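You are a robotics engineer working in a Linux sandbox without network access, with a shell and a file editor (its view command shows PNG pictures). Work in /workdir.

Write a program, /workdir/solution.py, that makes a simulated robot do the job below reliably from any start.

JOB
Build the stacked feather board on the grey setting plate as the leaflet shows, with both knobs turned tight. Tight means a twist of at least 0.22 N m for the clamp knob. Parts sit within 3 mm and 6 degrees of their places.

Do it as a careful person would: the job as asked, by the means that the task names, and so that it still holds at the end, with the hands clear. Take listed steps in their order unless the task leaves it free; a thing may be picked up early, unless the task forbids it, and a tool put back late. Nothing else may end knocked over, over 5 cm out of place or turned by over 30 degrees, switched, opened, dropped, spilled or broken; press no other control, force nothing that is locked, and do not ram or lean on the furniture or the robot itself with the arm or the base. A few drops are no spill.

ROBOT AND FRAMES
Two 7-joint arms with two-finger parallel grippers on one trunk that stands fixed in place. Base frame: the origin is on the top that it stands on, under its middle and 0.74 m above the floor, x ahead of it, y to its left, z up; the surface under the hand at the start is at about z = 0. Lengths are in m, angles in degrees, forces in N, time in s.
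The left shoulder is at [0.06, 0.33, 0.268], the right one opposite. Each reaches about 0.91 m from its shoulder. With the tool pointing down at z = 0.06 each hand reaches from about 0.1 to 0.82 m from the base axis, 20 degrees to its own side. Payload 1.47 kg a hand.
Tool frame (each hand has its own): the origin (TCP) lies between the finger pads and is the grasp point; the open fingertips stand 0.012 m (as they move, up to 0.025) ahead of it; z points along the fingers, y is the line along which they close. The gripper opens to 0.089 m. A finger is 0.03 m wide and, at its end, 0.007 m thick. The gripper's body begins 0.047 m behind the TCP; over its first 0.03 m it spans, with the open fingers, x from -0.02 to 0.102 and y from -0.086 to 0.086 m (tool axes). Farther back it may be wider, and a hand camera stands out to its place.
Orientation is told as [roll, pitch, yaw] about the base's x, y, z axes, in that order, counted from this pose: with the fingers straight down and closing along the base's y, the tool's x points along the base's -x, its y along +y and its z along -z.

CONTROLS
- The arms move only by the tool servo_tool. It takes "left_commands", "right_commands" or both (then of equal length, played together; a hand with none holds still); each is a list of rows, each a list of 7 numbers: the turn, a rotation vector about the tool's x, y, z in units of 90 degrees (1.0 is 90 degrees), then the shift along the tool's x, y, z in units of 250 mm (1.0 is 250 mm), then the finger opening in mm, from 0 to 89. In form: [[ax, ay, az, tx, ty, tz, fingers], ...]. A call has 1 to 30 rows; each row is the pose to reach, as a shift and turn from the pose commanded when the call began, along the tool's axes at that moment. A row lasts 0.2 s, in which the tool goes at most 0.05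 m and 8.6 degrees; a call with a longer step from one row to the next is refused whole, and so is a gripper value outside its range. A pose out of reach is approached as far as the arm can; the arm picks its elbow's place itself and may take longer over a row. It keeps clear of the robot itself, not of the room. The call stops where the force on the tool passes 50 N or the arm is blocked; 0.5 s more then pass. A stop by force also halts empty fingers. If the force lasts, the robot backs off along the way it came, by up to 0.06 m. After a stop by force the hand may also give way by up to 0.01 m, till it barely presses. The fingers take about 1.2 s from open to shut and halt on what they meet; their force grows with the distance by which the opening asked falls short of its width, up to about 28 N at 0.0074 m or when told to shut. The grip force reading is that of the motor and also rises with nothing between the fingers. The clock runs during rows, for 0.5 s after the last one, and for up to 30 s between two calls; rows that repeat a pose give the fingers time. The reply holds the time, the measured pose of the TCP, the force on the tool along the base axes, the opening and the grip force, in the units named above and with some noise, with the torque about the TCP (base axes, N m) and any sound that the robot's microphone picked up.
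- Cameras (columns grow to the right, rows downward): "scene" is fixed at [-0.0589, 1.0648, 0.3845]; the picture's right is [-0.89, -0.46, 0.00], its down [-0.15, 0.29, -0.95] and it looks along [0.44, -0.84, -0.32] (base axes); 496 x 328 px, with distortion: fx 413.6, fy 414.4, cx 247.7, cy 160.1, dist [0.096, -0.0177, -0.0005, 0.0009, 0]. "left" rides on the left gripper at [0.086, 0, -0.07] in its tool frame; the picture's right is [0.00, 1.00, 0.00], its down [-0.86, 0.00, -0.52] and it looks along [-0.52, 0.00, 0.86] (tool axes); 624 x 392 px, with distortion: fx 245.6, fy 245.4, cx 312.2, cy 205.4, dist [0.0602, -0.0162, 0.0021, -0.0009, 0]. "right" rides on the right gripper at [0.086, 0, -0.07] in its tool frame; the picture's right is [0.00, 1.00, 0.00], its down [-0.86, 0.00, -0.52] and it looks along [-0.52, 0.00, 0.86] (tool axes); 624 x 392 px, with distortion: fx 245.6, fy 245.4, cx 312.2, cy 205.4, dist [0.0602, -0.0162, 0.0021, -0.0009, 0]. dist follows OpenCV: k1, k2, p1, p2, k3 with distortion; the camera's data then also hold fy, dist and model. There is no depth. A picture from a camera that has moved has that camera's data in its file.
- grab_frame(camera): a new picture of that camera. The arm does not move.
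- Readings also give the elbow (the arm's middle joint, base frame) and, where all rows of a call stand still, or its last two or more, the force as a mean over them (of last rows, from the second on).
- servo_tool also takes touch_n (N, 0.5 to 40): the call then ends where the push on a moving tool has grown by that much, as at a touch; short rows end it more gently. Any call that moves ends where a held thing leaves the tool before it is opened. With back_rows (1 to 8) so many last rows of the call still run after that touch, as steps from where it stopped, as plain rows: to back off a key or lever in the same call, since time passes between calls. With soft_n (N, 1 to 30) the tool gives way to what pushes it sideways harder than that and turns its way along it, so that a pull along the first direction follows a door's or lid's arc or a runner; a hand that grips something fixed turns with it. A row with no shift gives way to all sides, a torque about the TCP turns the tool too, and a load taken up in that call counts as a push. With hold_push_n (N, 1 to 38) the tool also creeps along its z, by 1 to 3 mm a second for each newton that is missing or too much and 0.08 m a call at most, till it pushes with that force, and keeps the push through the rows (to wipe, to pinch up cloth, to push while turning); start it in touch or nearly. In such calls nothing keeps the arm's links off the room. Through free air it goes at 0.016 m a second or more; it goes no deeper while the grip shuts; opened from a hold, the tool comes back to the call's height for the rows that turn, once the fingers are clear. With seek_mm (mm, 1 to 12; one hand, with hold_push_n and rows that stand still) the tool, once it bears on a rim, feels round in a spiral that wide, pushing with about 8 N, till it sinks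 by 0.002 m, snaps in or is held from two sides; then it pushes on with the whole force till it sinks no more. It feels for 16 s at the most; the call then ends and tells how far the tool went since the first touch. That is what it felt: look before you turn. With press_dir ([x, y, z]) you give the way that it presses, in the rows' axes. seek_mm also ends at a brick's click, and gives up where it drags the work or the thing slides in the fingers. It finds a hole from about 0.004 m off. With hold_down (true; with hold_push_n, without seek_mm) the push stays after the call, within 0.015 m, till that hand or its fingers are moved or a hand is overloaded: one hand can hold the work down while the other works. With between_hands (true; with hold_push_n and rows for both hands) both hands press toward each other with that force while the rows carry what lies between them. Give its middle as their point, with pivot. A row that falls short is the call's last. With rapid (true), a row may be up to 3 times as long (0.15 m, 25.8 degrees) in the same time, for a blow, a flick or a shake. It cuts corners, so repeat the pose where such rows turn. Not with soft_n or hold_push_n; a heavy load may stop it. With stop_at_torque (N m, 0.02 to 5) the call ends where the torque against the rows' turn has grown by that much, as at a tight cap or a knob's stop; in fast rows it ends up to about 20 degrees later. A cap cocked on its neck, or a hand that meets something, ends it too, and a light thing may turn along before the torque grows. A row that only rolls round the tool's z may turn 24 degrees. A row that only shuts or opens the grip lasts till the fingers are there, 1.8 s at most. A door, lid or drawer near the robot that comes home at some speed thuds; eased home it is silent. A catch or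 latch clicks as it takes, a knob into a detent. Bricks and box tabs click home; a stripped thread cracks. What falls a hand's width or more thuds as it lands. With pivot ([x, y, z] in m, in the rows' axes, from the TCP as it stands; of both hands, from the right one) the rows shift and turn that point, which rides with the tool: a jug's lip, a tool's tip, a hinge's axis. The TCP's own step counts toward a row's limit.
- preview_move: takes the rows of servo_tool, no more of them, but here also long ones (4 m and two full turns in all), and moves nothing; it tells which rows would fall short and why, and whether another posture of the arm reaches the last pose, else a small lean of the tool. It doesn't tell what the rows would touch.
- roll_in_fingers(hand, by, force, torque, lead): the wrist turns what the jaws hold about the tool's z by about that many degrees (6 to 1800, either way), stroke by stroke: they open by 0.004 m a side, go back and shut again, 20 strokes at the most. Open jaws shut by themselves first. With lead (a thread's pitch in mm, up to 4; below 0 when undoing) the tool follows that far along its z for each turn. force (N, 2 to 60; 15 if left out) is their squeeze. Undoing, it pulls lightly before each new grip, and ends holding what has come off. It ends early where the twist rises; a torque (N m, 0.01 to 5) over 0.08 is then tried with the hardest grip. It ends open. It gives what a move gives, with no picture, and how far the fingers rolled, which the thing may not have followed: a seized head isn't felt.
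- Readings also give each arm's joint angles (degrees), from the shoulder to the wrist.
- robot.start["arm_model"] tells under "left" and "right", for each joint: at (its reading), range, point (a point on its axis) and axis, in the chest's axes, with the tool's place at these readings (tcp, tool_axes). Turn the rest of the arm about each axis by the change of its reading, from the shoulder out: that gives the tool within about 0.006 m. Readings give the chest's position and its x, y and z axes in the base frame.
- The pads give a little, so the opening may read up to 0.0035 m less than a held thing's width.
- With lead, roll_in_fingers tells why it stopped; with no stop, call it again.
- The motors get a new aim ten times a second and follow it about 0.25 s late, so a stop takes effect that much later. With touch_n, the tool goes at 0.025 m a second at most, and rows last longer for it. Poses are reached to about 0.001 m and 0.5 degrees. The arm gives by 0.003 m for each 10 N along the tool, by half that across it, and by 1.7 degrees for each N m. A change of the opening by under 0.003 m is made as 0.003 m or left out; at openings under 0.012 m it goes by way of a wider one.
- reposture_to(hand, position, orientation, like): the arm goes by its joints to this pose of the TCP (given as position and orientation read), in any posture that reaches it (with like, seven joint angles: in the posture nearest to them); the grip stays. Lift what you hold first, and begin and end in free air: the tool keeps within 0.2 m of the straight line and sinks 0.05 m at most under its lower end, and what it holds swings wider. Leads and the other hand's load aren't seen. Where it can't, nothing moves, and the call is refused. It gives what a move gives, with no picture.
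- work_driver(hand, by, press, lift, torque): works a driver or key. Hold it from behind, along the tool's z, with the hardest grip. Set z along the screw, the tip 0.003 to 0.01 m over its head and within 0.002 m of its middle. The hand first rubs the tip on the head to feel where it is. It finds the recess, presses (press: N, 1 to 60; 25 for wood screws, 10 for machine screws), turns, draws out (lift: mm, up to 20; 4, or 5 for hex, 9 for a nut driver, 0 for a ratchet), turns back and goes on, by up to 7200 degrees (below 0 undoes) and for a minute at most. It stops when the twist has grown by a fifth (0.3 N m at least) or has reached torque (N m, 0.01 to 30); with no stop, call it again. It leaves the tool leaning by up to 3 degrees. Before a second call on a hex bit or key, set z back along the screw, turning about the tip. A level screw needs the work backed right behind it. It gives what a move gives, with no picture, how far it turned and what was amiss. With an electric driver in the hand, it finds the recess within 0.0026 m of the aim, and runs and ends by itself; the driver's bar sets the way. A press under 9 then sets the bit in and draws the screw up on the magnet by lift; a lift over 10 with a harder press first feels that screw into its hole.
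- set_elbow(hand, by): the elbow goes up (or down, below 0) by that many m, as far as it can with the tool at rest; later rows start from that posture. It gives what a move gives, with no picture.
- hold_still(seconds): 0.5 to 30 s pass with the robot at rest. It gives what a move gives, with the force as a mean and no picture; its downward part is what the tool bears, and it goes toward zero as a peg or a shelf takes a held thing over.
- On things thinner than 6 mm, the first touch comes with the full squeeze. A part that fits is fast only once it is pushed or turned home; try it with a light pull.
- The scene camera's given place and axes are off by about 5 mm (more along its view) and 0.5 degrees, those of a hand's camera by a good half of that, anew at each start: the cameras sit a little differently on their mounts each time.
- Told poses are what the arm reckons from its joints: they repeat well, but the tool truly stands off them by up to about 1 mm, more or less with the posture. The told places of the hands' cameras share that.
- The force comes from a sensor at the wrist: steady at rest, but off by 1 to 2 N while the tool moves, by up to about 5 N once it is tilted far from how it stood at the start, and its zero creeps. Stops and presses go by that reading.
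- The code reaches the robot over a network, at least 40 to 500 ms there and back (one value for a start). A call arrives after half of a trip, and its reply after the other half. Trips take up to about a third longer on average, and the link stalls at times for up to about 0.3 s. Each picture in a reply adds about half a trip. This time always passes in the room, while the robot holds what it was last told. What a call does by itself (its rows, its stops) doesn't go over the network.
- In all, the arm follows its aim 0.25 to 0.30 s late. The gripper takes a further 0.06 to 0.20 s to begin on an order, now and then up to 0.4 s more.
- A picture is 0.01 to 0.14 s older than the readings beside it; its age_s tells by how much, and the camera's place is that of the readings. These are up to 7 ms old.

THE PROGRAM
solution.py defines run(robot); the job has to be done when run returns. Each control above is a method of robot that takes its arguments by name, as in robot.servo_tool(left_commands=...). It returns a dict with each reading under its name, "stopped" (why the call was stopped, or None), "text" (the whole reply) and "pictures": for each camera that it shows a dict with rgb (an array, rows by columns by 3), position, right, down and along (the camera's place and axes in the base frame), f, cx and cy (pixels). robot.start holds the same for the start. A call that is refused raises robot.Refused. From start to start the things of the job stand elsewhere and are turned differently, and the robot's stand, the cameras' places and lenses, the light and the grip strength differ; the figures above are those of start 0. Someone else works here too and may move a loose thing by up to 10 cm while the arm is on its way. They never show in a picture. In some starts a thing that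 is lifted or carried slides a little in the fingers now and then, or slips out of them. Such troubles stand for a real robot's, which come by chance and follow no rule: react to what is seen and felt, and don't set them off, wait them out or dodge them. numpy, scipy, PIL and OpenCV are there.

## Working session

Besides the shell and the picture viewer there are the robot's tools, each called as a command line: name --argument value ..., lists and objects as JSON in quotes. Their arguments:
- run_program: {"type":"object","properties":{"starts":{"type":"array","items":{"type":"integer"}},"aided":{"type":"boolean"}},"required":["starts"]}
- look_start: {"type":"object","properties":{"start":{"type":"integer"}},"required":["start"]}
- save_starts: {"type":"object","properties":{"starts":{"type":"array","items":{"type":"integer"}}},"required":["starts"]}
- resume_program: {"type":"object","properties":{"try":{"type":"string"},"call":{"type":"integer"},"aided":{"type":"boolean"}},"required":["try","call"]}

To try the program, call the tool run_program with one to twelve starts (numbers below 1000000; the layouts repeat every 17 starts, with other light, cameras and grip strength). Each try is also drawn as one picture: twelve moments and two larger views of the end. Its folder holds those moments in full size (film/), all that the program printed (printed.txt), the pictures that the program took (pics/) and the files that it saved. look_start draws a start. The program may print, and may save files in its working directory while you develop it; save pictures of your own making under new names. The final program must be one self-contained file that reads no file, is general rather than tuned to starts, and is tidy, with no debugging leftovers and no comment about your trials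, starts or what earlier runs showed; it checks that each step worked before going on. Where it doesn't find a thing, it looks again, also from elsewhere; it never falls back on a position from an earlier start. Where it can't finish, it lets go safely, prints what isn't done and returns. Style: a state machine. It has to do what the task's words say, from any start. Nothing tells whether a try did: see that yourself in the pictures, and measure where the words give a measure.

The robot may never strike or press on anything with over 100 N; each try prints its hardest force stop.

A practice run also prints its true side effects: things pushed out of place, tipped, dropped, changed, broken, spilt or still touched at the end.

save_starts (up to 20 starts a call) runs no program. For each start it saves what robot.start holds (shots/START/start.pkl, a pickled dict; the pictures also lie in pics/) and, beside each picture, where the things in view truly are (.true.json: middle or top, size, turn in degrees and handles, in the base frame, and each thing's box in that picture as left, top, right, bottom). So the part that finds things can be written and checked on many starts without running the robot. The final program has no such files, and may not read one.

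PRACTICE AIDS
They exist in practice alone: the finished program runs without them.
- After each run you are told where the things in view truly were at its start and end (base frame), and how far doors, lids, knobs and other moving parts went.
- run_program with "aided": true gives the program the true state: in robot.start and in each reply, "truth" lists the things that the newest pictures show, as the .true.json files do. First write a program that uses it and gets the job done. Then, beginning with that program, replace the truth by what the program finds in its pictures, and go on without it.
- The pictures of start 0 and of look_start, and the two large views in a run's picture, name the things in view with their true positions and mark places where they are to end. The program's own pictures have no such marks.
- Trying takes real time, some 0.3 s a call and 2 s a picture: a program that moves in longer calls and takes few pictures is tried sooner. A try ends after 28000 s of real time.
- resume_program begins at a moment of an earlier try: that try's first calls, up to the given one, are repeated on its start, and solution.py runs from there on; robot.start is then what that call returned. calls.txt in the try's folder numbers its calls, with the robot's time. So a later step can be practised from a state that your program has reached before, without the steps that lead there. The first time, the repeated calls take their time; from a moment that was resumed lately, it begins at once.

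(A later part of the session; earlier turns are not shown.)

```bash
cd /workdir && ls && wc -l src/* dev/* && cat build.py && cat src/a_geometry.py src/b_parts.py
```

```text
build.py
dev
lg
pics
runs
shots
solution.py
src
start0
v
    103 src/a_geometry.py
     70 src/b_parts.py
    266 src/c_vision.py
    230 src/d_arm.py
    155 src/e_bench.py
    112 src/f_plan.py
    592 src/g_job.py
     27 dev/base.py
     52 dev/bench0.pkl
     49 dev/bench1.pkl
     58 dev/bench10.pkl
     53 dev/bench11.pkl
     74 dev/bench12.pkl
     58 dev/bench13.pkl
     61 dev/bench14.pkl
     50 dev/bench15.pkl
     65 dev/bench16.pkl
     53 dev/bench2.pkl
     51 dev/bench3.pkl
     58 dev/bench4.pkl
     63 dev/bench5.pkl
     63 dev/bench6.pkl
     61 dev/bench7.pkl
     55 dev/bench8.pkl
     76 dev/bench9.pkl
     46 dev/bundle.py
     25 dev/col.py
     53 dev/debug.py
     18 dev/exp.py
     47 dev/fitdev.py
     33 dev/fitplate.py
     45 dev/geo.py
     41 dev/kin.py
     62 dev/lib.py
     20 dev/pocket.py
     31 dev/refine.py
     21 dev/resid.py
     11 dev/s.py
      7 dev/show.py
     19 dev/slide.py
     46 dev/survey_run.py
     30 dev/t.py
     18 dev/t1.py
      9 dev/t2.py
     33 dev/testbench.py
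     27 dev/testdet.py
     27 dev/testplan.py
     14 dev/x1.py
   3238 total
"""build.py final | dev [stop=N] [resume=RUN:CALL] [state=NAME] [extra=FILE]"""
import glob,sys,base64,zlib,os
src=''.join(open(f).read() for f in sorted(glob.glob('/workdir/src/[a-z]_*.py')))
opt=dict(a.split('=') for a in sys.argv[2:])
if sys.argv[1]=='final':
    src=''.join(l for l in src.splitlines(True) if not l.rstrip().endswith('#dbg'))
else:
    if 'stop' in opt: src+=f"\nSTOP_AT={opt['stop']}\n"
    if 'state' in opt: src+=f"\nRESUME_STATE={opt['state']!r}\n"
    if 'resume' in opt:
        r,c=opt['resume'].split(':'); f=glob.glob(f'/workdir/runs/{r}*/state_{c}.pkl')[0]
        src+='\nRESUME=%r\n'%base64.b64encode(zlib.compress(open(f,'rb').read(),9)).decode()
    src+=open('/workdir/dev/debug.py').read()
    if 'extra' in opt: src+=open(opt['extra']).read()
open('/workdir/solution.py','w').write(src); compile(src,'solution.py','exec'); print(len(src.splitlines()),'lines')
import collections
import contextlib
import copy
import functools
import itertools

import cv2
import numpy as np
from scipy import ndimage
from scipy.spatial.transform import Rotation

MM = 0.001
UP = np.array([0.0, 0.0, 1.0])
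DOWN = np.diag([-1.0, 1.0, -1.0, 1.0])


# ------------------------------------------------------------------ frames (4 x 4 matrices)

def pose(position=(0, 0, 0), turn=(0, 0, 0)):
    """The frame at a position, turned by a rotation vector in degrees."""
    T = np.eye(4)
    T[:3, :3] = cv2.Rodrigues(np.radians(np.array(turn, float)))[0]
    T[:3, 3] = position
    return T


def flat(x, y, z=0.0, yaw=0.0):
    return pose((x, y, z), (0, 0, yaw))


def raised(T, height):
    return flat(0, 0, height) @ T


def inv(T):
    return np.linalg.inv(T)


def apply(T, points):
    return np.asarray(points, float) @ T[:3, :3].T + T[:3, 3]


def turn_of(T):
    return Rotation.from_matrix(T[:3, :3]).as_rotvec(degrees=True)


def yaw_of(T):
    return np.degrees(np.arctan2(T[1, 0], T[0, 0]))


def tilt_of(T):
    return np.degrees(np.arccos(min(1.0, abs(T[2, 2]))))


def wrap(angle, period=360.0):
    return (angle + period / 2) % period - period / 2


def norm(v):
    return np.linalg.norm(v, axis=-1)


def apart(A, B):
    """The level distance between two frames."""
    return norm(A[:2, 3] - B[:2, 3])


# ------------------------------------------------------------------ outlines (in mm)

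def oblong(width, depth, radius=0.0, x=0.0, y=0.0):
    """The corners of a rectangle with rounded corners, counterclockwise."""
    points = []
    for k, (sx, sy) in enumerate(((1, 1), (-1, 1), (-1, -1), (1, -1))):
        for a in np.radians(90 * k + np.linspace(0, 90, 6 if radius else 1)):
            points.append((x + sx * (width / 2 - radius) + radius * np.cos(a),
                           y + sy * (depth / 2 - radius) + radius * np.sin(a)))
    return np.array(points)


def circle(radius, x=0.0, y=0.0):
    a = np.radians(np.arange(0, 360, 7.5))
    return np.column_stack([x + radius * np.cos(a), y + radius * np.sin(a)])


def lift(outline, z):
    """An outline in mm as points in m at the height z (mm)."""
    return np.column_stack([outline, np.full(len(outline), z)]) * MM


def rim(outline, z, step, hole=False):
    """Samples along the edge of a level face: rows of position and direction out of the face."""
    a, b = outline, np.roll(outline, -1, axis=0)
    length = norm(b - a)
    end = np.cumsum(length)
    at = np.arange(step / 2, end[-1], step)
    i = np.searchsorted(end, at)
    along = (b - a)[i] / length[i, None]
    points = b[i] - along * (end[i] - at)[:, None]
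    outward = np.column_stack([along[:, 1], -along[:, 0], np.zeros(len(i))]) * (-1 if hole else 1)
    directions = (b - a) / np.maximum(length, 1e-9)[:, None]
    corners = a[(directions * np.roll(directions, 1, axis=0)).sum(1) < 0.7]
    clear = np.all(norm(points[:, None] - corners[None]) > 1.2, axis=1)
    return np.hstack([lift(points, z), outward])[clear]


# ------------------------------------------------------------------ the parts
# A part's frame lies in its underside. Seen from the feathers' side, x runs to the right and y away.

class Shape:
    """A part as its top face: outline and holes in mm, with the bulk that the hands must avoid."""

    def __init__(self, name, outline, height, holes=(), period=360, grain=1.5, bulk=(), yaws=None):
        self.name, self.outline, self.holes = name, np.array(outline, float), list(holes)
        self.height, self.period, self.grain = height * MM, period, grain * MM
        self.edges = np.vstack([rim(self.outline, height, grain * 0.8)]
                               + [rim(hole, height, grain * 0.8, True) for hole in holes])
        self.radius = norm(self.outline).max() * MM
        self.bulk = list(bulk)
        self.yaws = yaws or range(0, max(period, 1), 4 if self.radius > 0.05 else 8)


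def block(x, y, z, width, depth, height, yaw=0.0, rounding=0.0):
    """A box given in mm by its middle and size: its frame, half sizes and the rounding around it."""
    return flat(x * MM, y * MM, z * MM, yaw), np.array([width, depth, height]) * MM / 2, rounding * MM


STUD_X = (-78.0, 78.0)
STUD_TOP = 89 * MM
POCKET_X = (-56.0, -24.0, 8.0, 40.0, 72.0)
GROOVE = flat(0, 15 * MM, 9 * MM)

PLATE = Shape("plate", oblong(229.6, 139.6), 18,
              [oblong(191.2, 20.3, 0, 0, 15)] + [circle(3.1, x, y) for x in (-105, 105) for y in (-59, 59)], 360, 4,
              [block(0, 0, 9, 230, 140, 18)], range(-178, 0, 4))
LEAFLET = Shape("leaflet", oblong(420, 60, 0, 0, 30), 0, (), 360, 5,
                [(pose((0, 0.078, 0.133), (60, 0, 0)), np.array([0.21, 0.155, 0.0]), 0.008),
                 block(0, 135, 45, 420, 115, 90, 0, 8)], range(-120, -58, 2))
BAR = Shape("mitre bar", oblong(189.7, 18.7), 9, (), 180, 2,
            [block(0, 0, 4.5, 190, 19, 9)] + [block(x, 0, 45, 0, 0, 82, 0, 4) for x in STUD_X])
BODY = Shape("body", np.vstack([oblong(190, 97, 10, 0, -0.5)[:12], oblong(190, 97, 3, 0, -0.5)[12:18],
                                [(x + dx, y) for x in POCKET_X
                                 for dx, y in ((-5.1, -49), (-8.8, -35.6), (8.8, -35.6), (5.1, -49))],
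                                oblong(190, 97, 3, 0, -0.5)[18:]]), 19,
             [oblong(104, 42, 8, 0, 5)] + [oblong(9, 21, 4.49, x) for x in STUD_X], 360, 2.5,
             [block(0, 37, 9.5, 190, 22, 19), block(0, -32.5, 9.5, 190, 33, 19),
              block(-73.5, -0.5, 9.5, 43, 97, 19), block(73.5, -0.5, 9.5, 43, 97, 19)])
FEATHER = Shape("feather", [(8, 13), (-8, 13), (-4.5, 0), (-4.5, -2), (-24.1, -36), (-15.1, -36),
                            (4.5, -2), (4.5, 0)], 16, (), 360, 1.2,
                [block(0, 6, 8, 14, 14, 16), block(-9.8, -19, 8, 8, 42, 16, -30)])
SPACER = Shape("spacer", circle(14), 28, [circle(4.35)], 0, 1.2, [block(0, 0, 14, 0, 0, 0, 0, 17)])
_LOBES = np.radians(np.arange(0, 360, 4))
KNOB = Shape("knob", (19.5 + 2.4 * np.cos(5 * _LOBES))[:, None]
             * np.column_stack([np.cos(_LOBES), np.sin(_LOBES)]), 25, [circle(6.2)], 72, 1.2,
             [block(0, 0, 14, 16, 16, 0, 0, 13)])
KNOB_RING = rim(KNOB.holes[0], 25, 0.6)
NEEDED = {BAR: 1, BODY: 2, FEATHER: 10, SPACER: 2, KNOB: 2}


# ------------------------------------------------------------------ the hand

def tip_reach(opening):
    """How far the fingertips stand ahead of the TCP at an opening in mm."""
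    return np.sqrt(0.055 ** 2 - (opening * MM / 2 - 0.009) ** 2) - 0.030


def finger_boxes(opening):
    """Corners of boxes around the fingers and their links in the tool's frame."""
    half, tip = opening * MM / 2, tip_reach(opening)
    return [np.array(list(itertools.product((-0.0165, 0.0165), (side * (half + inner), side * (half + outer)),
                                            (tip - low, tip - high))))
            for side in (1, -1)
            for inner, outer, low, high in ((-0.001, 0.008, -0.001, 0.04), (0.0, 0.015, 0.011, 0.04),
                                            (-0.002, 0.024, 0.036, 0.06), (0.0, 0.05, 0.055, 0.085))]
```

```bash
cd /workdir && cat src/f_plan.py
```

```text
# ------------------------------------------------------------------ ways to hold the parts

HOVER = 0.17


class Hold:
    """The fingertips at x, y, z (mm) of a part, the tool leaning about the line along which they close."""

    def __init__(self, x, y, z, yaw, width, lean, cost=0.0):
        tip = flat(x * MM, y * MM, (z + 15 * abs(np.sin(np.radians(lean)))) * MM, yaw) @ DOWN @ pose(turn=(0, lean, 0))
        self.frame = tip @ pose((0, 0, -tip_reach(width)))
        self.width, self.opening, self.cost = width, width + 16, cost + abs(lean) / 10


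def knob_holds(leans):
    """Each jaw lies on one lobe, which puts the knob's axis midway between them."""
    return [Hold(0, 0, 9, yaw, 41, lean) for yaw in range(0, 360, 36) for lean in leans]


def rail_holds(xs, leans):
    return [Hold(x, y, 5.5, yaw, width, lean, cost + abs(x) / 20) for y, width, cost in ((-32.5, 33, 0), (37, 22, 0.3))
            for yaw in (0, 180) for x in xs for lean in leans]


LEANS = (0, 15, -15, 28, -28, 40, -40)
FITTING_HOLDS = {  # holds in which a part can be fitted
    BAR: [Hold(-25, 0, 4, 0, 19, 0), Hold(25, 0, 4, 180, 19, 0)],
    BODY: rail_holds((0, -15, 15), (0,)),
    FEATHER: [Hold(-12.25, -23.2, 4, 240, 7.8, 0), Hold(-13.25, -24.9, 2, 240, 7.8, -12, 2)],
    SPACER: [Hold(0, 0, 10, yaw, 28, 0) for yaw in range(0, 360, 30)],
    KNOB: knob_holds((0,)),
}
SHIFTING_HOLDS = {  # holds in which a part can be put elsewhere on the table
    BAR: [Hold(side * 25, 0, 2, 90 + side * 90, 19, lean) for side in (1, -1) for lean in (0, 12)],
    BODY: rail_holds((0, -25, 25), LEANS[:5]),
    FEATHER: [Hold(-12.25, -23.2, 2.5, yaw, 7.8, lean) for yaw in (240, 60) for lean in LEANS],
    SPACER: [Hold(0, 0, 6, yaw, 28, lean) for yaw in range(0, 360, 30) for lean in LEANS],
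    KNOB: knob_holds(LEANS),
}


def load_balls(shape, in_hand):
    """A held part as balls in the tool's frame."""
    corners = np.array(list(itertools.product((-1, 0, 1), (-1, 1), (-1, 1))))
    return np.vstack([np.column_stack([apply(in_hand @ T, corners * half), np.full(len(corners), rounding + 0.008)])
                      for T, half, rounding in shape.bulk])


# ------------------------------------------------------------------ planning moves

# A way down to a goal: the pose and joint angles above it, the least gap on the way, and whether
# the arm has to fold up or swing its elbow so far that it may fall short.
Reach = collections.namedtuple("Reach", "goal hover joints gap strained")


class Planner:
    """Finds postures and routes for one arm among given boxes."""

    def __init__(self, chain, boxes):
        self.chain, self.room, self.room_and_foot = chain, Solids(boxes), Solids(boxes + chain.column(22))

    def hand_gap(self, T, balls):
        balls = carried(T, balls)
        above_table = (balls[:, 2] - balls[:, 3])[balls[:, 3] > 0.01].min()
        return min(self.room_and_foot.gap(balls), above_table)

    def links_clear(self, joints):
        return self.chain.allows(joints) and self.room.gap(self.chain.balls(joints)[1]) > 0.005

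    def stance(self, goal, above=()):
        """Joint angles at the last of the poses `above`, from which the tool can go through them to the goal.

        Also tells whether that strains the arm."""
        for swing in (0, 15, -15, 30, -30, 45, -45):
            joints = low = self.chain.posture(goal, swing)
            for T in above:
                joints = self.chain.follow(joints, T) if self.links_clear(joints) else None
            if self.links_clear(joints):
                return joints, low[3] > 175 or abs(swing) > 15 or abs(joints[2]) > 60
        return None, True

    def reach(self, goal, opening, least=0.003):
        """A straight way down to the goal with the fingers at this opening, or None."""
        height = max(HOVER - goal[2, 3], 0.06)
        gap = min(self.hand_gap(raised(goal, share * height), hand_balls(opening))
                  for share in (0, 0.05, 0.1, 0.2, 0.35, 0.5, 0.75, 1))
        above = [raised(goal, share * height) for share in (0.25, 0.5, 0.75, 1)]
        joints, strained = self.stance(goal, above) if gap > least else (None, True)
        return None if joints is None else Reach(goal, above[-1], joints, gap, strained)

    def route(self, start, end, balls):
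        """The joint angles to stop at on a clear way from start to end, or None."""
        def drawn_in(joints):
            T = self.chain.forward(joints)[0]
            out = T[:2, 3] - self.chain.base
            return self.chain.follow(joints, flat(*self.chain.base + out * 0.34 / norm(out), 0.27,
                                                  yaw_of(T @ DOWN)) @ DOWN, 0)

        def gap(joints):
            T, links = self.chain.balls(joints)
            return min(self.hand_gap(T, balls), self.room.gap(links))

        least = min(0.02, gap(start), gap(end)) - 0.004
        for via in ([], [(start + end) / 2], [start], [end], [start, end]):
            stops = [start, *map(drawn_in, via), end]
            if all(map(self.chain.allows, stops[1:-1])) and all(
                    gap(joints) > least for a, b in zip(stops, stops[1:]) for joints in np.linspace(a, b, 20)):
                return [stop for a, b in zip(stops, stops[1:])
                        for stop in np.linspace(a, b, 2 + int(abs(a[0] - b[0]) / 75))[1:]]
        return None
```

```bash
cd /workdir && head -c 29000 src/g_job.py
```

```text
# ------------------------------------------------------------------ the job

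Step = collections.namedtuple("Step", "shape tier x")
STEPS = [Step(BAR, 0, 0),
         Step(BODY, 0, 0), *[Step(FEATHER, 0, x) for x in POCKET_X], *[Step(SPACER, 0, x) for x in STUD_X],
         Step(BODY, 1, 0), *[Step(FEATHER, 1, x) for x in POCKET_X], *[Step(KNOB, 1, x) for x in STUD_X]]
TIER_Z = (9 * MM, 56 * MM)
STROKE, PITCH, TIGHT = 216, 1.25 * MM, 0.38  # a knob's turn per grip (degrees), its thread, its final twist (N m)
MOST_FAULTS = 40

# How a part goes in: the heights over its seat (m) at which it enters and at which it is let go, the
# push (N) that tells of a miss, and the offsets (mm) at which it is tried.
Fitting = collections.namedtuple("Fitting", "mouth let_go force offsets")
FITTINGS = {
    BAR: Fitting(0.009, 0.0065, 2, [(0, y) for y in (0, 0, 0.5, -0.5, 1, -1)]),
    BODY: Fitting(None, 0.0005, 6, [(x, 0) for x in (0, 0.9, -0.9, 1.8, -1.8)]),
    FEATHER: Fitting(0.016, 0.0005, 2.5, [(0, 0), (0, 0), (0.7, 0), (-0.7, 0), (0, 0.7), (0, -0.7)]),
    SPACER: Fitting(None, 0.0005, 6, [(0, 0)] * 3),
    KNOB: Fitting(None, 0.014, 6, [(0, 0), (1, 0), (-1, 0), (0, 1), (0, -1)]),
}

# Which arm takes which part in which hold, and where to; step is None when it is only put elsewhere.
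Plan = collections.namedtuple("Plan", "arm part hold pick place target step")


class Job:
    """The state machine. Each state is a method that returns the next one; a Fault leads to `recover`."""

    def __init__(self, robot):
        self.robot = robot
        self.arms = [Arm(robot, "left"), Arm(robot, "right")]
        self.crew, self.views, self.parked = [], [], set()
        self.plate = self.bench = self.plan = self.in_hand = self.sighted = None
        self.placed, self.slack, self.hints = {}, set(), []
        self.failed, self.faults, self.attempt = collections.Counter(), 0, 0

    def run(self, state):
        while state:
            debug_state(self, state)  #dbg
            try:
                state = state()
            except (Fault, self.robot.Refused) as fault:
                print(f"{state.__name__}: {fault}")
                self.faults += 1
                if self.plan:
                    arm, part, hold = self.plan[:3]
                    self.failed[part, arm] += 1
                    self.failed[part, arm, hold] += 3 if isinstance(fault, OutOfReach) else 1
                state = self.recover if self.bench and self.faults < MOST_FAULTS else self.give_up

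    # ---- where things belong

    @property
    def step(self):
        return next((step for step in STEPS if step not in self.placed or step in self.slack), None)

    def seat(self, step):
        """The pose in which a step's part belongs, from the measured poses of the parts under it."""
        def under(other):
            return self.placed[other].pose if other in self.placed else self.seat(other)

        if step.shape is BAR:
            return self.plate @ GROOVE
        if step.shape is FEATHER:
            return under(Step(BODY, step.tier, 0)) @ flat(step.x * MM, -49.15 * MM, 3 * MM)
        on_body = 0 if step.shape is BODY else BODY.height
        return under(STEPS[0]) @ flat(step.x * MM, 0, TIER_Z[step.tier] + on_body)

    def mouth(self, step):
        """How high over its seat a step's part enters: the rim of its pocket, or the tips of the studs."""
        return FITTINGS[step.shape].mouth or GROOVE[2, 3] + STUD_TOP - self.seat(step)[2, 3]

    def finished_boxes(self):
        return [box for step in STEPS for box in Part(step.shape, self.seat(step)).boxes()]

    def askew(self):
        """Whether the top body has to be squared up before the next part goes on."""
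        step = Step(BODY, self.step.tier, 0)
        if step not in self.placed or self.failed[step] >= 4 or Step(KNOB, 1, STUD_X[0]) in self.placed:
            return False
        slots = apply(inv(self.seat(step)) @ self.placed[step].pose, lift([(x, 0) for x in STUD_X], 0))
        return np.abs(slots[:, 1]).max() > (0.003 if self.step.shape is FEATHER else 0.0012)

    def build_in(self, step, part):
        if step not in self.placed:
            self.bench.loose.remove(part)
            self.bench.built.append(part)
            self.placed[step] = part

    def lose(self, part, where):
        """Forgets where a part is, and notes where to look for it."""
        for parts in (self.bench.loose, self.bench.built):
            parts[:] = [other for other in parts if other is not part]
        self.placed = {step: other for step, other in self.placed.items() if other is not part}
        self.hints.append(where[:2, 3])

    def holding(self):
        return abs(self.plan.arm.gap - self.plan.hold.width) < 4

    def check_grip(self):
        if not self.holding():
            raise Fault(f"the {self.plan.part.shape.name} is not between the fingers")

    # ---- getting about

    def planner(self, arm, but=None, others_parked=True, more=()):
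        if self.bench:
            boxes = self.bench.boxes(but)
        else:
            boxes = [block(0, 0, 0, 3000, 3000, 200), block(980, 0, 0, 1000, 3000, 480)]
        for other in self.arms:
            if other is not arm:
                boxes = boxes + other.chain.column(65) + [TRUNK]
                if not others_parked:
                    T, links = other.chain.balls(other.joints)
                    boxes += [(pose(ball[:3]), np.zeros(3), ball[3])
                              for ball in [*links, *carried(T, hand_balls(89))] if ball[3] > 0.012]
        return Planner(arm.chain, boxes + list(more))

    def travel(self, arm, joints, goal, make_room=True):
        """Takes an arm by its joints to a posture, after parking the other one."""
        for other in self.arms:
            if make_room and other is not arm and other not in self.parked:
                self.park(other)
        balls, held = hand_balls(round(arm.opening)), None
        if self.in_hand is not None and arm is self.plan.arm:
            held = self.plan.part
            balls = np.vstack([balls, load_balls(held.shape, self.in_hand)])
        stops = self.planner(arm, held, others_parked=False).route(arm.joints, joints, balls)
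        if stops is None:
            raise OutOfReach(f"the {arm.hand} arm has no clear route")
        self.parked.discard(arm)
        for stop in stops[:-1]:
            arm.reposture(stop, arm.chain.forward(stop)[0])
        arm.reposture(joints, goal)

    def park(self, arm):
        bearing = np.copysign(52, arm.chain.base[1])
        goal = flat(*arm.chain.base, 0.3, bearing) @ flat(0.42, 0, 0, 180) @ DOWN
        self.travel(arm, arm.chain.posture(goal, 0), goal, make_room=False)
        self.parked.add(arm)

    def look_from(self, arm, x, y, z, yaw):
        """A view from this place, or None where the arm cannot get there."""
        goal = flat(x, y, z, yaw) @ DOWN
        planner = self.planner(arm)
        joints = planner.stance(goal)[0] if planner.hand_gap(goal, hand_balls(89)) > 0.01 else None
        if joints is None:
            return None
        try:
            self.travel(arm, joints, goal)
        except OutOfReach:
            return None
        return arm.look()

    # ---- making plans

    def toll(self, part, arm, hold):
        """What speaks against a hold: its awkwardness, and how often it or this arm has failed with the part."""
        return hold.cost + self.failed[part, arm, hold] + 0.5 * self.failed[part, arm]

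    def placings(self, arm, step):
        """For each hold with which the arm can fit the step's part: hold, reach and target."""
        planner, seat, found = self.planner(arm), self.seat(step), []
        wrist = -arm.chain.wrist_sense * STROKE / 2 if step.shape is KNOB else 0
        known = {}
        for hold in FITTING_HOLDS[step.shape]:
            options = []
            for turn in range(0, 360, 36 if step.shape is KNOB else step.shape.period or 30):
                target = seat @ flat(0, 0, 0, turn)
                goal = raised(target, FITTINGS[step.shape].let_go) @ hold.frame
                key = (goal.round(5) + 0.0).tobytes()
                if key not in known:
                    known[key] = planner.reach(goal, hold.width + 6, 0.0015)
                if known[key]:
                    options.append((abs(known[key].joints[6] - wrist), turn, known[key], target))
            if options:
                found.append((hold, *min(options)[2:]))
        return found

    def fitting_plan(self, step, parts, placings, strained):
        """The best way to take one of the parts straight to its seat, or None."""
        plans = []
        for part, arm in itertools.product(parts, placings):
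            planner = self.planner(arm, part)
            for hold, place, target in placings[arm]:
                pick = self.failed[part, arm, hold] < 3 and planner.reach(part.pose @ hold.frame, hold.opening)
                if pick and pick.strained <= strained:
                    cost = (self.toll(part, arm, hold) + (arm in self.parked) + max(0, 1 - pick.gap / 0.01)
                            + 1.5 * place.strained + abs(pick.joints[6] - place.joints[6]) / 500)
                    plans.append((cost, Plan(arm, part, hold, pick, place, target, step)))
        return min(plans, key=lambda pair: pair[0])[1] if plans else None

    def picks(self, part, strained, more=()):
        """The ways to lift a part off the table, the handiest first: arm, hold and reach."""
        planners = {arm: self.planner(arm, part, more=more) for arm in self.crew}
        for arm, hold in sorted(itertools.product(self.crew, SHIFTING_HOLDS[part.shape]),
                                key=lambda pair: self.toll(part, *pair)):
            pick = self.failed[part, arm, hold] < 3 and planners[arm].reach(part.pose @ hold.frame, hold.opening)
            if pick and pick.strained <= strained:
                yield arm, hold, pick

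    def shifting_plan(self, part, fitters, strained):
        """A way to put the part where one of the pairs of arm and hold can take it with ease, or None."""
        def easy(arm, hold, least):
            reach = planners[arm].reach(target @ hold.frame, hold.opening, least)
            return reach if reach and not reach.strained else None

        picks = list(itertools.islice(self.picks(part, strained), 8))
        planners = {arm: self.planner(arm, part, more=self.finished_boxes()) for arm in self.crew}
        for spot, yaw in itertools.product(self.bench.free_spots(part)[:120:3] if picks else (), range(0, 360, 30)):
            target = flat(*spot, yaw)
            if any(easy(arm, hold, 0.01) for arm, hold in fitters):
                for arm, hold, pick in picks:
                    if place := easy(arm, hold, 0.003):
                        return Plan(arm, part, hold, pick, place, target, None)
        return None

    def clearing_plan(self):
        """A way to shift a part that would be hard to get at once the board stands on the plate, or None."""
        for part, strained in itertools.product(self.bench.loose, (False, True)):
            if (part.shape is not BAR and sum(self.failed[part, arm] for arm in self.crew) < 4
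                    and not any(self.picks(part, strained, self.finished_boxes()))):
                fitters = [(arm, FITTING_HOLDS[part.shape][0]) for arm in self.crew[:1]]
                if plan := self.shifting_plan(part, fitters, strained):
                    return plan
        return None

    def go_down_on(self, step, T, holds, wrist):
        """Brings open fingers down around a part that is built in, as if it lay at T."""
        part, options = self.placed[step], []
        for arm, hold in itertools.product(self.crew, holds):
            reach = self.failed[part, arm, hold] < 3 and self.planner(arm, part).reach(T @ hold.frame, hold.opening)
            if reach:
                cost = (self.toll(part, arm, hold) + (arm in self.parked) + 2 * reach.strained
                        + abs(reach.joints[6] - arm.chain.wrist_sense * wrist) / 90)
                options.append((cost, Plan(arm, part, hold, reach, reach, T, step)))
        if not options:
            raise Fault(f"the {part.shape.name} on the board cannot be reached")
        self.plan = min(options, key=lambda pair: pair[0])[1]
        arm, _, hold, reach = self.plan[:4]
        self.travel(arm, reach.joints, reach.hover)
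        arm.set_fingers(hold.opening)
        arm.glide(raised(reach.goal, 0.025))
        if arm.feel(reach.goal, 3):
            raise Fault(f"the fingers met something beside the {part.shape.name}")

    # ---- states: getting to know the bench

    def seek_plate(self):
        left, right = self.arms
        for arm, y, yaw in ((left, 0.17, 0), (left, 0.5, 0), (left, 0.3, 90), (right, -0.2, -20), (left, 0.62, 90)):
            view = self.look_from(arm, 0.3, y, 0.26, yaw)
            self.plate = find_plate([view]) if view else None
            if self.plate is not None:
                self.views.append((arm, view))
                return self.survey
        raise Fault("the setting plate is not in sight")

    def survey(self):
        """Each arm that reaches the plate looks over its side of the bench and checks its camera on the plate."""
        x, y = self.plate[:2, 3]
        crew = [arm for arm in self.arms if norm(arm.chain.base - (x, y)) < 0.7]
        stations = [(y + dy, np.copysign(90, dy)) for dy in (0.3, 0.13, 0.01, -0.1, -0.27, -0.44)]
        for arm in crew:
            views = [self.look_from(arm, 0.34, station, 0.26, yaw) for station, yaw in stations
                     if arm is min(crew, key=lambda other: abs(other.chain.base[1] - station))]
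            self.views += [(arm, view) for view in views if view]
            views = [self.look_from(arm, x + dx, y + dy, z, yaw) for dx, dy, z, yaw in (
                (0, -0.05, 0.2, -90), (0.03, 0, 0.15, 180), (0, 0.04, 0.17, 90), (0.03, -0.02, 0.2, 20),
                (0.02, -0.16, 0.18, 90))]
            views = [view for view in views if view] + [view for owner, view in self.views
                                                        if owner is arm and apart(view.camera, self.plate) < 0.3]
            mount, plate, match = calibrate(views, self.plate)
            pickle.dump([dict(rgb=v.rgb.astype(np.uint8), f=v.focal[0], fy=v.focal[1], cx=v.centre[0], cy=v.centre[1], dist=v.dist, tool=v.tool, mount=v.mount.copy()) for v in views], open(f"cal_{arm.hand}.pkl", "wb"))  #dbg
            print("calibrated", arm.hand, len(views), mount[:3, 3] / MM, plate[:2, 3] / MM, "%.2f %.2f" % (yaw_of(plate), match))  #dbg
            if match > 0.7:
                arm.mount[:], self.plate = mount, plate
                self.crew.append(arm)
        pickle.dump([dict(rgb=v.rgb.astype(np.uint8), f=v.focal[0], fy=v.focal[1], cx=v.centre[0], cy=v.centre[1], dist=v.dist, tool=v.tool, mount=v.mount.copy()) for _, v in self.views], open("survey.pkl", "wb"))  #dbg
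        self.bench = Bench([view for _, view in self.views], self.plate)
        print(dict(collections.Counter(part.shape.name for part in self.bench.loose)))  #dbg
        return self.choose

    def search(self):
        """Looks where parts went missing, then over the whole bench, till one for the next step turns up."""
        shape, y = self.step.shape, self.plate[1, 3]
        stations = [(*place, yaw) for place in self.hints[:-4:-1] for yaw in (180, 90, -90)]
        stations += [(x, y + dy, yaw) for x, yaw in ((0.44, 0), (0.3, 180)) for dy in (-0.36, -0.12, 0.12, 0.36)]
        for x, y, yaw in stations:
            for arm in sorted(self.crew, key=lambda arm: abs(arm.chain.base[1] - y)):
                if view := self.look_from(arm, x, y, 0.22, yaw):
                    self.bench.update(view, ahead_of(view), 0.25)
                    debug_save(self, view, "search")  #dbg
                    break
            if any(part.shape is shape for part in self.bench.loose):
                return self.choose
        print(f"No {shape.name} is to be found.")
        return self.give_up

    # ---- states: fetching a part

    def choose(self):
        """Picks the part, the arm and the hold for the next step, or for a part that has to be shifted first."""
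        step, self.plan = self.step, None
        if step is None:
            return self.finish
        if step in self.slack:
            return self.regain_knob
        if self.askew():
            return self.square_up
        parts = [part for part in self.bench.loose if part.shape is step.shape]
        if not parts:
            return self.search
        self.plan = None if self.placed else self.clearing_plan()
        placings = {arm: self.placings(arm, step) for arm in self.crew}
        fitters = [(arm, hold) for arm in self.crew for hold, _, _ in placings[arm]]
        for strained in (False, True):
            self.plan = self.plan or self.fitting_plan(step, parts, placings, strained)
            for part in parts:
                self.plan = self.plan or self.shifting_plan(part, fitters, strained)
        if not self.plan:
            for part in parts:
                self.lose(part, part.pose)
            self.faults += 8
            raise Fault(f"no {step.shape.name} can be reached")
        return self.approach

    def approach(self):
        """Looks at the part from above; it or its neighbours may have been moved since they were last seen."""
        arm, part, hold, pick = self.plan[:4]
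        print("  ", self.plan.step and self.plan.step[1:], part.shape.name, (part.pose[:2, 3] / MM).round(), arm.hand, pick.joints.round(), "gap", round(pick.gap / MM), "lean", round(tilt_of(hold.frame)), "strained" * int(pick.strained), "place strained" * int(self.plan.place.strained))  #dbg
        self.travel(arm, pick.joints, pick.hover)
        arm.set_fingers(hold.opening)
        view = arm.look()
        debug_save(self, view, "approach", held=part.pose, shape=part.shape.name)  #dbg
        if part not in self.bench.update(view, part.pose[:2, 3]):
            self.lose(part, part.pose)
            raise Fault(f"the {part.shape.name} is not where it was")
        if not self.planner(arm, part).reach(part.pose @ hold.frame, hold.opening, 0.001):
            raise Fault(f"there is no room to take the {part.shape.name} this way")
        return self.take

    def take(self):
        """Goes down, makes sure from close by that the part is still there, grips and lifts it."""
        arm, part, hold, pick = self.plan[:4]
        goal = part.pose @ hold.frame
        if not arm.can_glide(goal):
            raise OutOfReach(f"the {part.shape.name} is out of reach this way")
        arm.glide(raised(goal, arm.aim[2, 3] - goal[2, 3]))
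        arm.glide(raised(goal, 0.03))
        view = arm.look()
        close = self.bench.refit(view, part, (2, 2, 0, 0, 0, 2 if part.shape.period else 0))
        d = inv(part.pose) @ close.pose; print("   close", d[:2, 3] / MM, "%.1f" % yaw_of(d), "%.2f %.2f" % close[1:])  #dbg
        debug_save(self, view, "close", held=close.pose, shape=part.shape.name)  #dbg
        if close.seen > 0.3 and (close.match < 0.35 or apart(close.pose, part.pose) > 0.003):
            raise Fault(f"the {part.shape.name} has been moved")
        if arm.feel(goal, 4):
            raise Fault(f"the fingers met something beside the {part.shape.name}")
        arm.set_fingers(0)
        print("   gap %.1f" % arm.gap, (arm.pose[:3, 3] - goal[:3, 3]) / MM)  #dbg
        self.check_grip()
        self.in_hand = inv(raised(goal, arm.pose[2, 3] - goal[2, 3])) @ part.pose
        arm.rise(pick.hover[2, 3])
        return self.carry

    def carry(self):
        arm, place = self.plan.arm, self.plan.place
        self.check_grip()
        self.travel(arm, place.joints, place.hover)
        self.check_grip()
        self.attempt = 0
        return self.line_up if self.plan.step else self.set_down

    def set_down(self):
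        """Puts the held part on the table."""
        arm, part, hold, _, place, target, _ = self.plan
        goal = target @ inv(self.in_hand)
        arm.glide(raised(goal, 0.045))
        arm.feel(goal, 3)
        print("   set down", (arm.pose[:3, 3] - goal[:3, 3]) / MM, bool(arm.stopped))  #dbg
        arm.set_fingers(hold.opening)
        part.pose, self.in_hand = target, None
        arm.rise(place.hover[2, 3])
        self.bench.update(arm.look(), target[:2, 3])
        return self.choose

    # ---- states: fitting a part

    def line_up(self):
        """Holds the part over its seat and measures both in one picture."""
        arm, part, _, _, _, target, step = self.plan
        if self.attempt == len(FITTINGS[part.shape].offsets):
            raise Fault(f"the {part.shape.name} does not go in")
        over = raised(target, self.mouth(step) + 0.012) @ inv(self.in_hand)
        if self.attempt:
            arm.glide(over)
        elif arm.feel(over, 4):
            raise Fault(f"the {part.shape.name} met something above its seat")
        self.check_grip()
        view = arm.look()
        part.pose = view.tool @ self.in_hand
        base = self.placed[Step(BODY, step.tier, 0)] if step.shape is FEATHER else self.bench.plate
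        found = self.bench.refit(view, base, (2, 2, 1.5, 0, 0, 1) if step.shape is FEATHER else (1, 1, 1, 0, 0, 0.2))
        d = inv(base.pose) @ found.pose; print("   base", d[:3, 3] / MM, "%.1f" % yaw_of(d), "%.2f %.2f" % found[1:], end="")  #dbg
        guess, seen = raised(part.pose, found.pose[2, 3] - base.pose[2, 3]), self.bench.masked(view, part)
        held = fit([(seen, edges) for edges in silhouette(view, part.shape, guess)], guess,
                   (2, 1, 0, 0, 0, 0), (7, 5, 3, 2.5), inv(self.in_hand))
        d = self.in_hand @ inv(guess) @ held.pose @ inv(self.in_hand); print("   held", d[:2, 3] / MM, "%.2f %.2f" % held[1:], end="")  #dbg
        debug_save(self, view, "lineup", held=held.pose, base=found.pose)  #dbg
        if has_slid(seen, part.shape, self.in_hand) and self.failed[part] < 3:
            self.failed[part] += 1
            raise Fault(f"the {part.shape.name} has slid in the fingers")
        self.sighted = found.pose @ inv(base.pose) @ target @ inv(guess) @ part.pose
        self.in_hand = self.in_hand @ inv(guess) @ held.pose
        return self.enter

    def enter(self):
        """Tries the part's leading end in the mouth of its seat, with a light touch; the bar goes in end first."""
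        arm, part, hold, _, _, _, step = self.plan
        fitting = FITTINGS[part.shape]
        side = np.sign(hold.frame[0, 3]) * (part.shape is BAR)
        lead = np.array([0.095 * side, 0.0065 * (part.shape is FEATHER), 0])
        dip = pose(lead * 0.98, (0, 2 * side, 0)) @ inv(pose(lead)) if side else np.eye(4)
        mouth = self.sighted @ flat(*np.array(fitting.offsets[self.attempt]) * MM, self.mouth(step))
        goal, point = mouth @ dip @ inv(self.in_hand), apply(self.in_hand, lead)
        arm.settle(raised(goal, 0.0018), point, 0.25 * MM)
        before = arm.force  #dbg
        touched = arm.feel(raised(arm.aim, -0.006), fitting.force, 0.0013)
        print("   enter", fitting.offsets[self.attempt], arm.miss(goal, point) / MM, arm.force - before, touched)  #dbg
        if part.shape is BAR and not touched:
            arm.glide(arm.aim @ self.in_hand @ flat(side * 0.0023, 0) @ inv(self.in_hand), 0.001)
            touched = arm.feel(mouth @ flat(side * 0.0003, 0, -0.0022) @ inv(self.in_hand), 5, 0.001)
            print("   level", touched, arm.force - before)  #dbg
        if part.shape is SPACER and touched:
            arm.servo([arm.aim] * 2, hold_push_n=6, seek_mm=4)
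            print(arm.text[-300:])  #dbg
            touched = arm.pose[2, 3] > goal[2, 3] - 0.003
        self.attempt += 1
        return self.line_up if touched else self.start_thread if part.shape is KNOB else self.lower

    def lower(self):
        arm, part, hold, _, place, _, _ = self.plan
        goal = raised(self.sighted, FITTINGS[part.shape].let_go) @ inv(self.in_hand)
        arm.feel(raised(arm.aim, goal[2, 3] - arm.pose[2, 3]), 6)
        print("   lowered", (arm.pose[:3, 3] - goal[:3, 3]) / MM, arm.force, bool(arm.stopped)) if arm.stopped else 0  #dbg
        self.check_grip()
        if arm.pose[2, 3] > goal[2, 3] + 0.0025:
            raise Fault(f"the {part.shape.name} stops short of its seat")
        arm.set_fingers(hold.width + 6)
        self.in_hand = None
        self.build_in(self.step, part)
        arm.glide(raised(arm.aim, 0.02), 0.01)
        arm.rise(place.hover[2, 3])
        return self.check

    def square_up(self):
        """Shuts the jaws on the back rail of the top body, which draws it to the middle of its slots."""
        step = Step(BODY, self.step.tier, 0)
        self.failed[step] += 1
        self.go_down_on(step, self.seat(step), [hold for hold in FITTING_HOLDS[BODY] if hold.frame[1, 3] > 0], 0)
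        arm, _, hold, reach = self.plan[:4]
        arm.settle(reach.goal, np.zeros(3), 0.3 * MM)
        arm.set_fingers(0)
        print("   squared", arm.hand, arm.gap, arm.force)  #dbg
        arm.set_fingers(hold.width + 8)
        arm.rise(reach.hover[2, 3])
        return self.check

    def check(self):
        """Sees whether the part lies in its seat, and where the body under it has got to."""
        arm, part, _, _, _, _, step = self.plan
        view = arm.look()
        plate = self.bench.refit(view, self.bench.plate, (1.5, 1.5, 1.5, 0, 0, 0.4))
        view.tool = self.plate @ inv(plate.pose) @ view.tool
        for other in dict.fromkeys([Step(BODY, step.tier, 0), step] if step.shape is not BAR else [step]):
            if other is step or other == step:
                part.pose = self.seat(step)
            found = self.bench.refit(view, self.placed[other], (2, 2, 0, 0, 0, 2 if other.shape.period > 90 else 0))
            d = inv(self.seat(other)) @ found.pose; print("   check", other.shape.name, d[:2, 3] / MM, "%.1f" % yaw_of(d), "%.2f %.2f" % found[1:], end="")  #dbg
            self.placed[other].pose = found.pose
        print()  #dbg
        debug_save(self, view, "check", held=part.pose, shape=part.shape.name)  #dbg
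        return self.choose

    # ---- states: turning a knob

    def start_thread(self):
        """Sets the knob on the thread and turns it on a little."""
        arm, part, hold, _, _, _, step = self.plan
        if not arm.feel(raised(arm.aim, -0.008), 3, 0.002):
            raise Fault("the knob does not meet its thread")
        print("   knob z %.1f" % ((arm.pose @ self.in_hand)[2, 3] / MM), arm.joints)  #dbg
        arm.twist((arm.pose @ self.in_hand)[:2, 3], STROKE / 2, 8, PITCH)
        self.check_grip()
        part.pose, self.in_hand = arm.pose @ self.in_hand, None
        self.build_in(step, part)
        self.slack.add(step)
        arm.set_fingers(hold.opening)
        return self.find_axis

    def regain_knob(self):
        self.go_down_on(self.step, self.placed[self.step].pose, FITTING_HOLDS[KNOB], 0)
        return self.find_axis

    def find_axis(self):
        """Sees the knob's brass ring from two sides and centres the open hand on it."""
        arm, part = self.plan[:2]
        views = [arm.look()]
        arm.roll(-STROKE / 2)
        views.append(arm.look())
        found = fit([(view, KNOB_RING) for view in views], part.pose, (2, 2, 2, 0, 0, 0), (9, 7, 5, 3, 2))
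        print("   axis", (found.pose[:3, 3] - part.pose[:3, 3]) / MM, found.pose[:3, 3] / MM, "%.2f" % found.match)  #dbg
        debug_save(self, views[0], "axis", held=found.pose)  #dbg
        if found.match < 0.3:
            raise Fault("the knob is not seen on its stud")
        part.pose = found.pose
        arm.settle(pose(found.pose[:3, 3] - apply(arm.aim, inv(self.plan.hold.frame)[:3, 3])) @ arm.aim,
                   np.zeros(3), 0.25 * MM)
        self.attempt = 0
        return self.screw

    def screw(self):
        """One stroke on the knob, which ends early where the twist grows."""
        arm, part, hold = self.plan[:3]
        self.attempt += 1
        if self.attempt > 16:
            raise Fault("the knob does not get tight")
        idle, start = arm.moment[2], arm.aim
        arm.set_fingers(0)
        self.check_grip()
        force = arm.force  #dbg
        arm.twist(arm.aim[:2, 3], STROKE, 8, PITCH, stop_at_torque=0.12)
        print("   stroke", arm.force - force, "%.2f" % arm.moment[2], round(arm.joints[6]), bool(arm.stopped)) if arm.stopped or self.attempt == 2 else 0  #dbg
        for _ in range(10 if arm.stopped else 0):
            arm.twist(arm.aim[:2, 3], 4, 1.5, 0)
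            print("   %.2f" % (arm.moment[2] - idle), end="")  #dbg
            if arm.moment[2] - idle > TIGHT:
                self.slack.remove(self.plan.step)
                break
        part.pose = arm.aim @ inv(hold.frame)
        arm.set_fingers(hold.opening)
        if self.plan.step in self.slack:
            arm.roll(-36 * round((yaw_of(start) - yaw_of(arm.aim) + 18) % 360 / 36 - 0.5))
    
```

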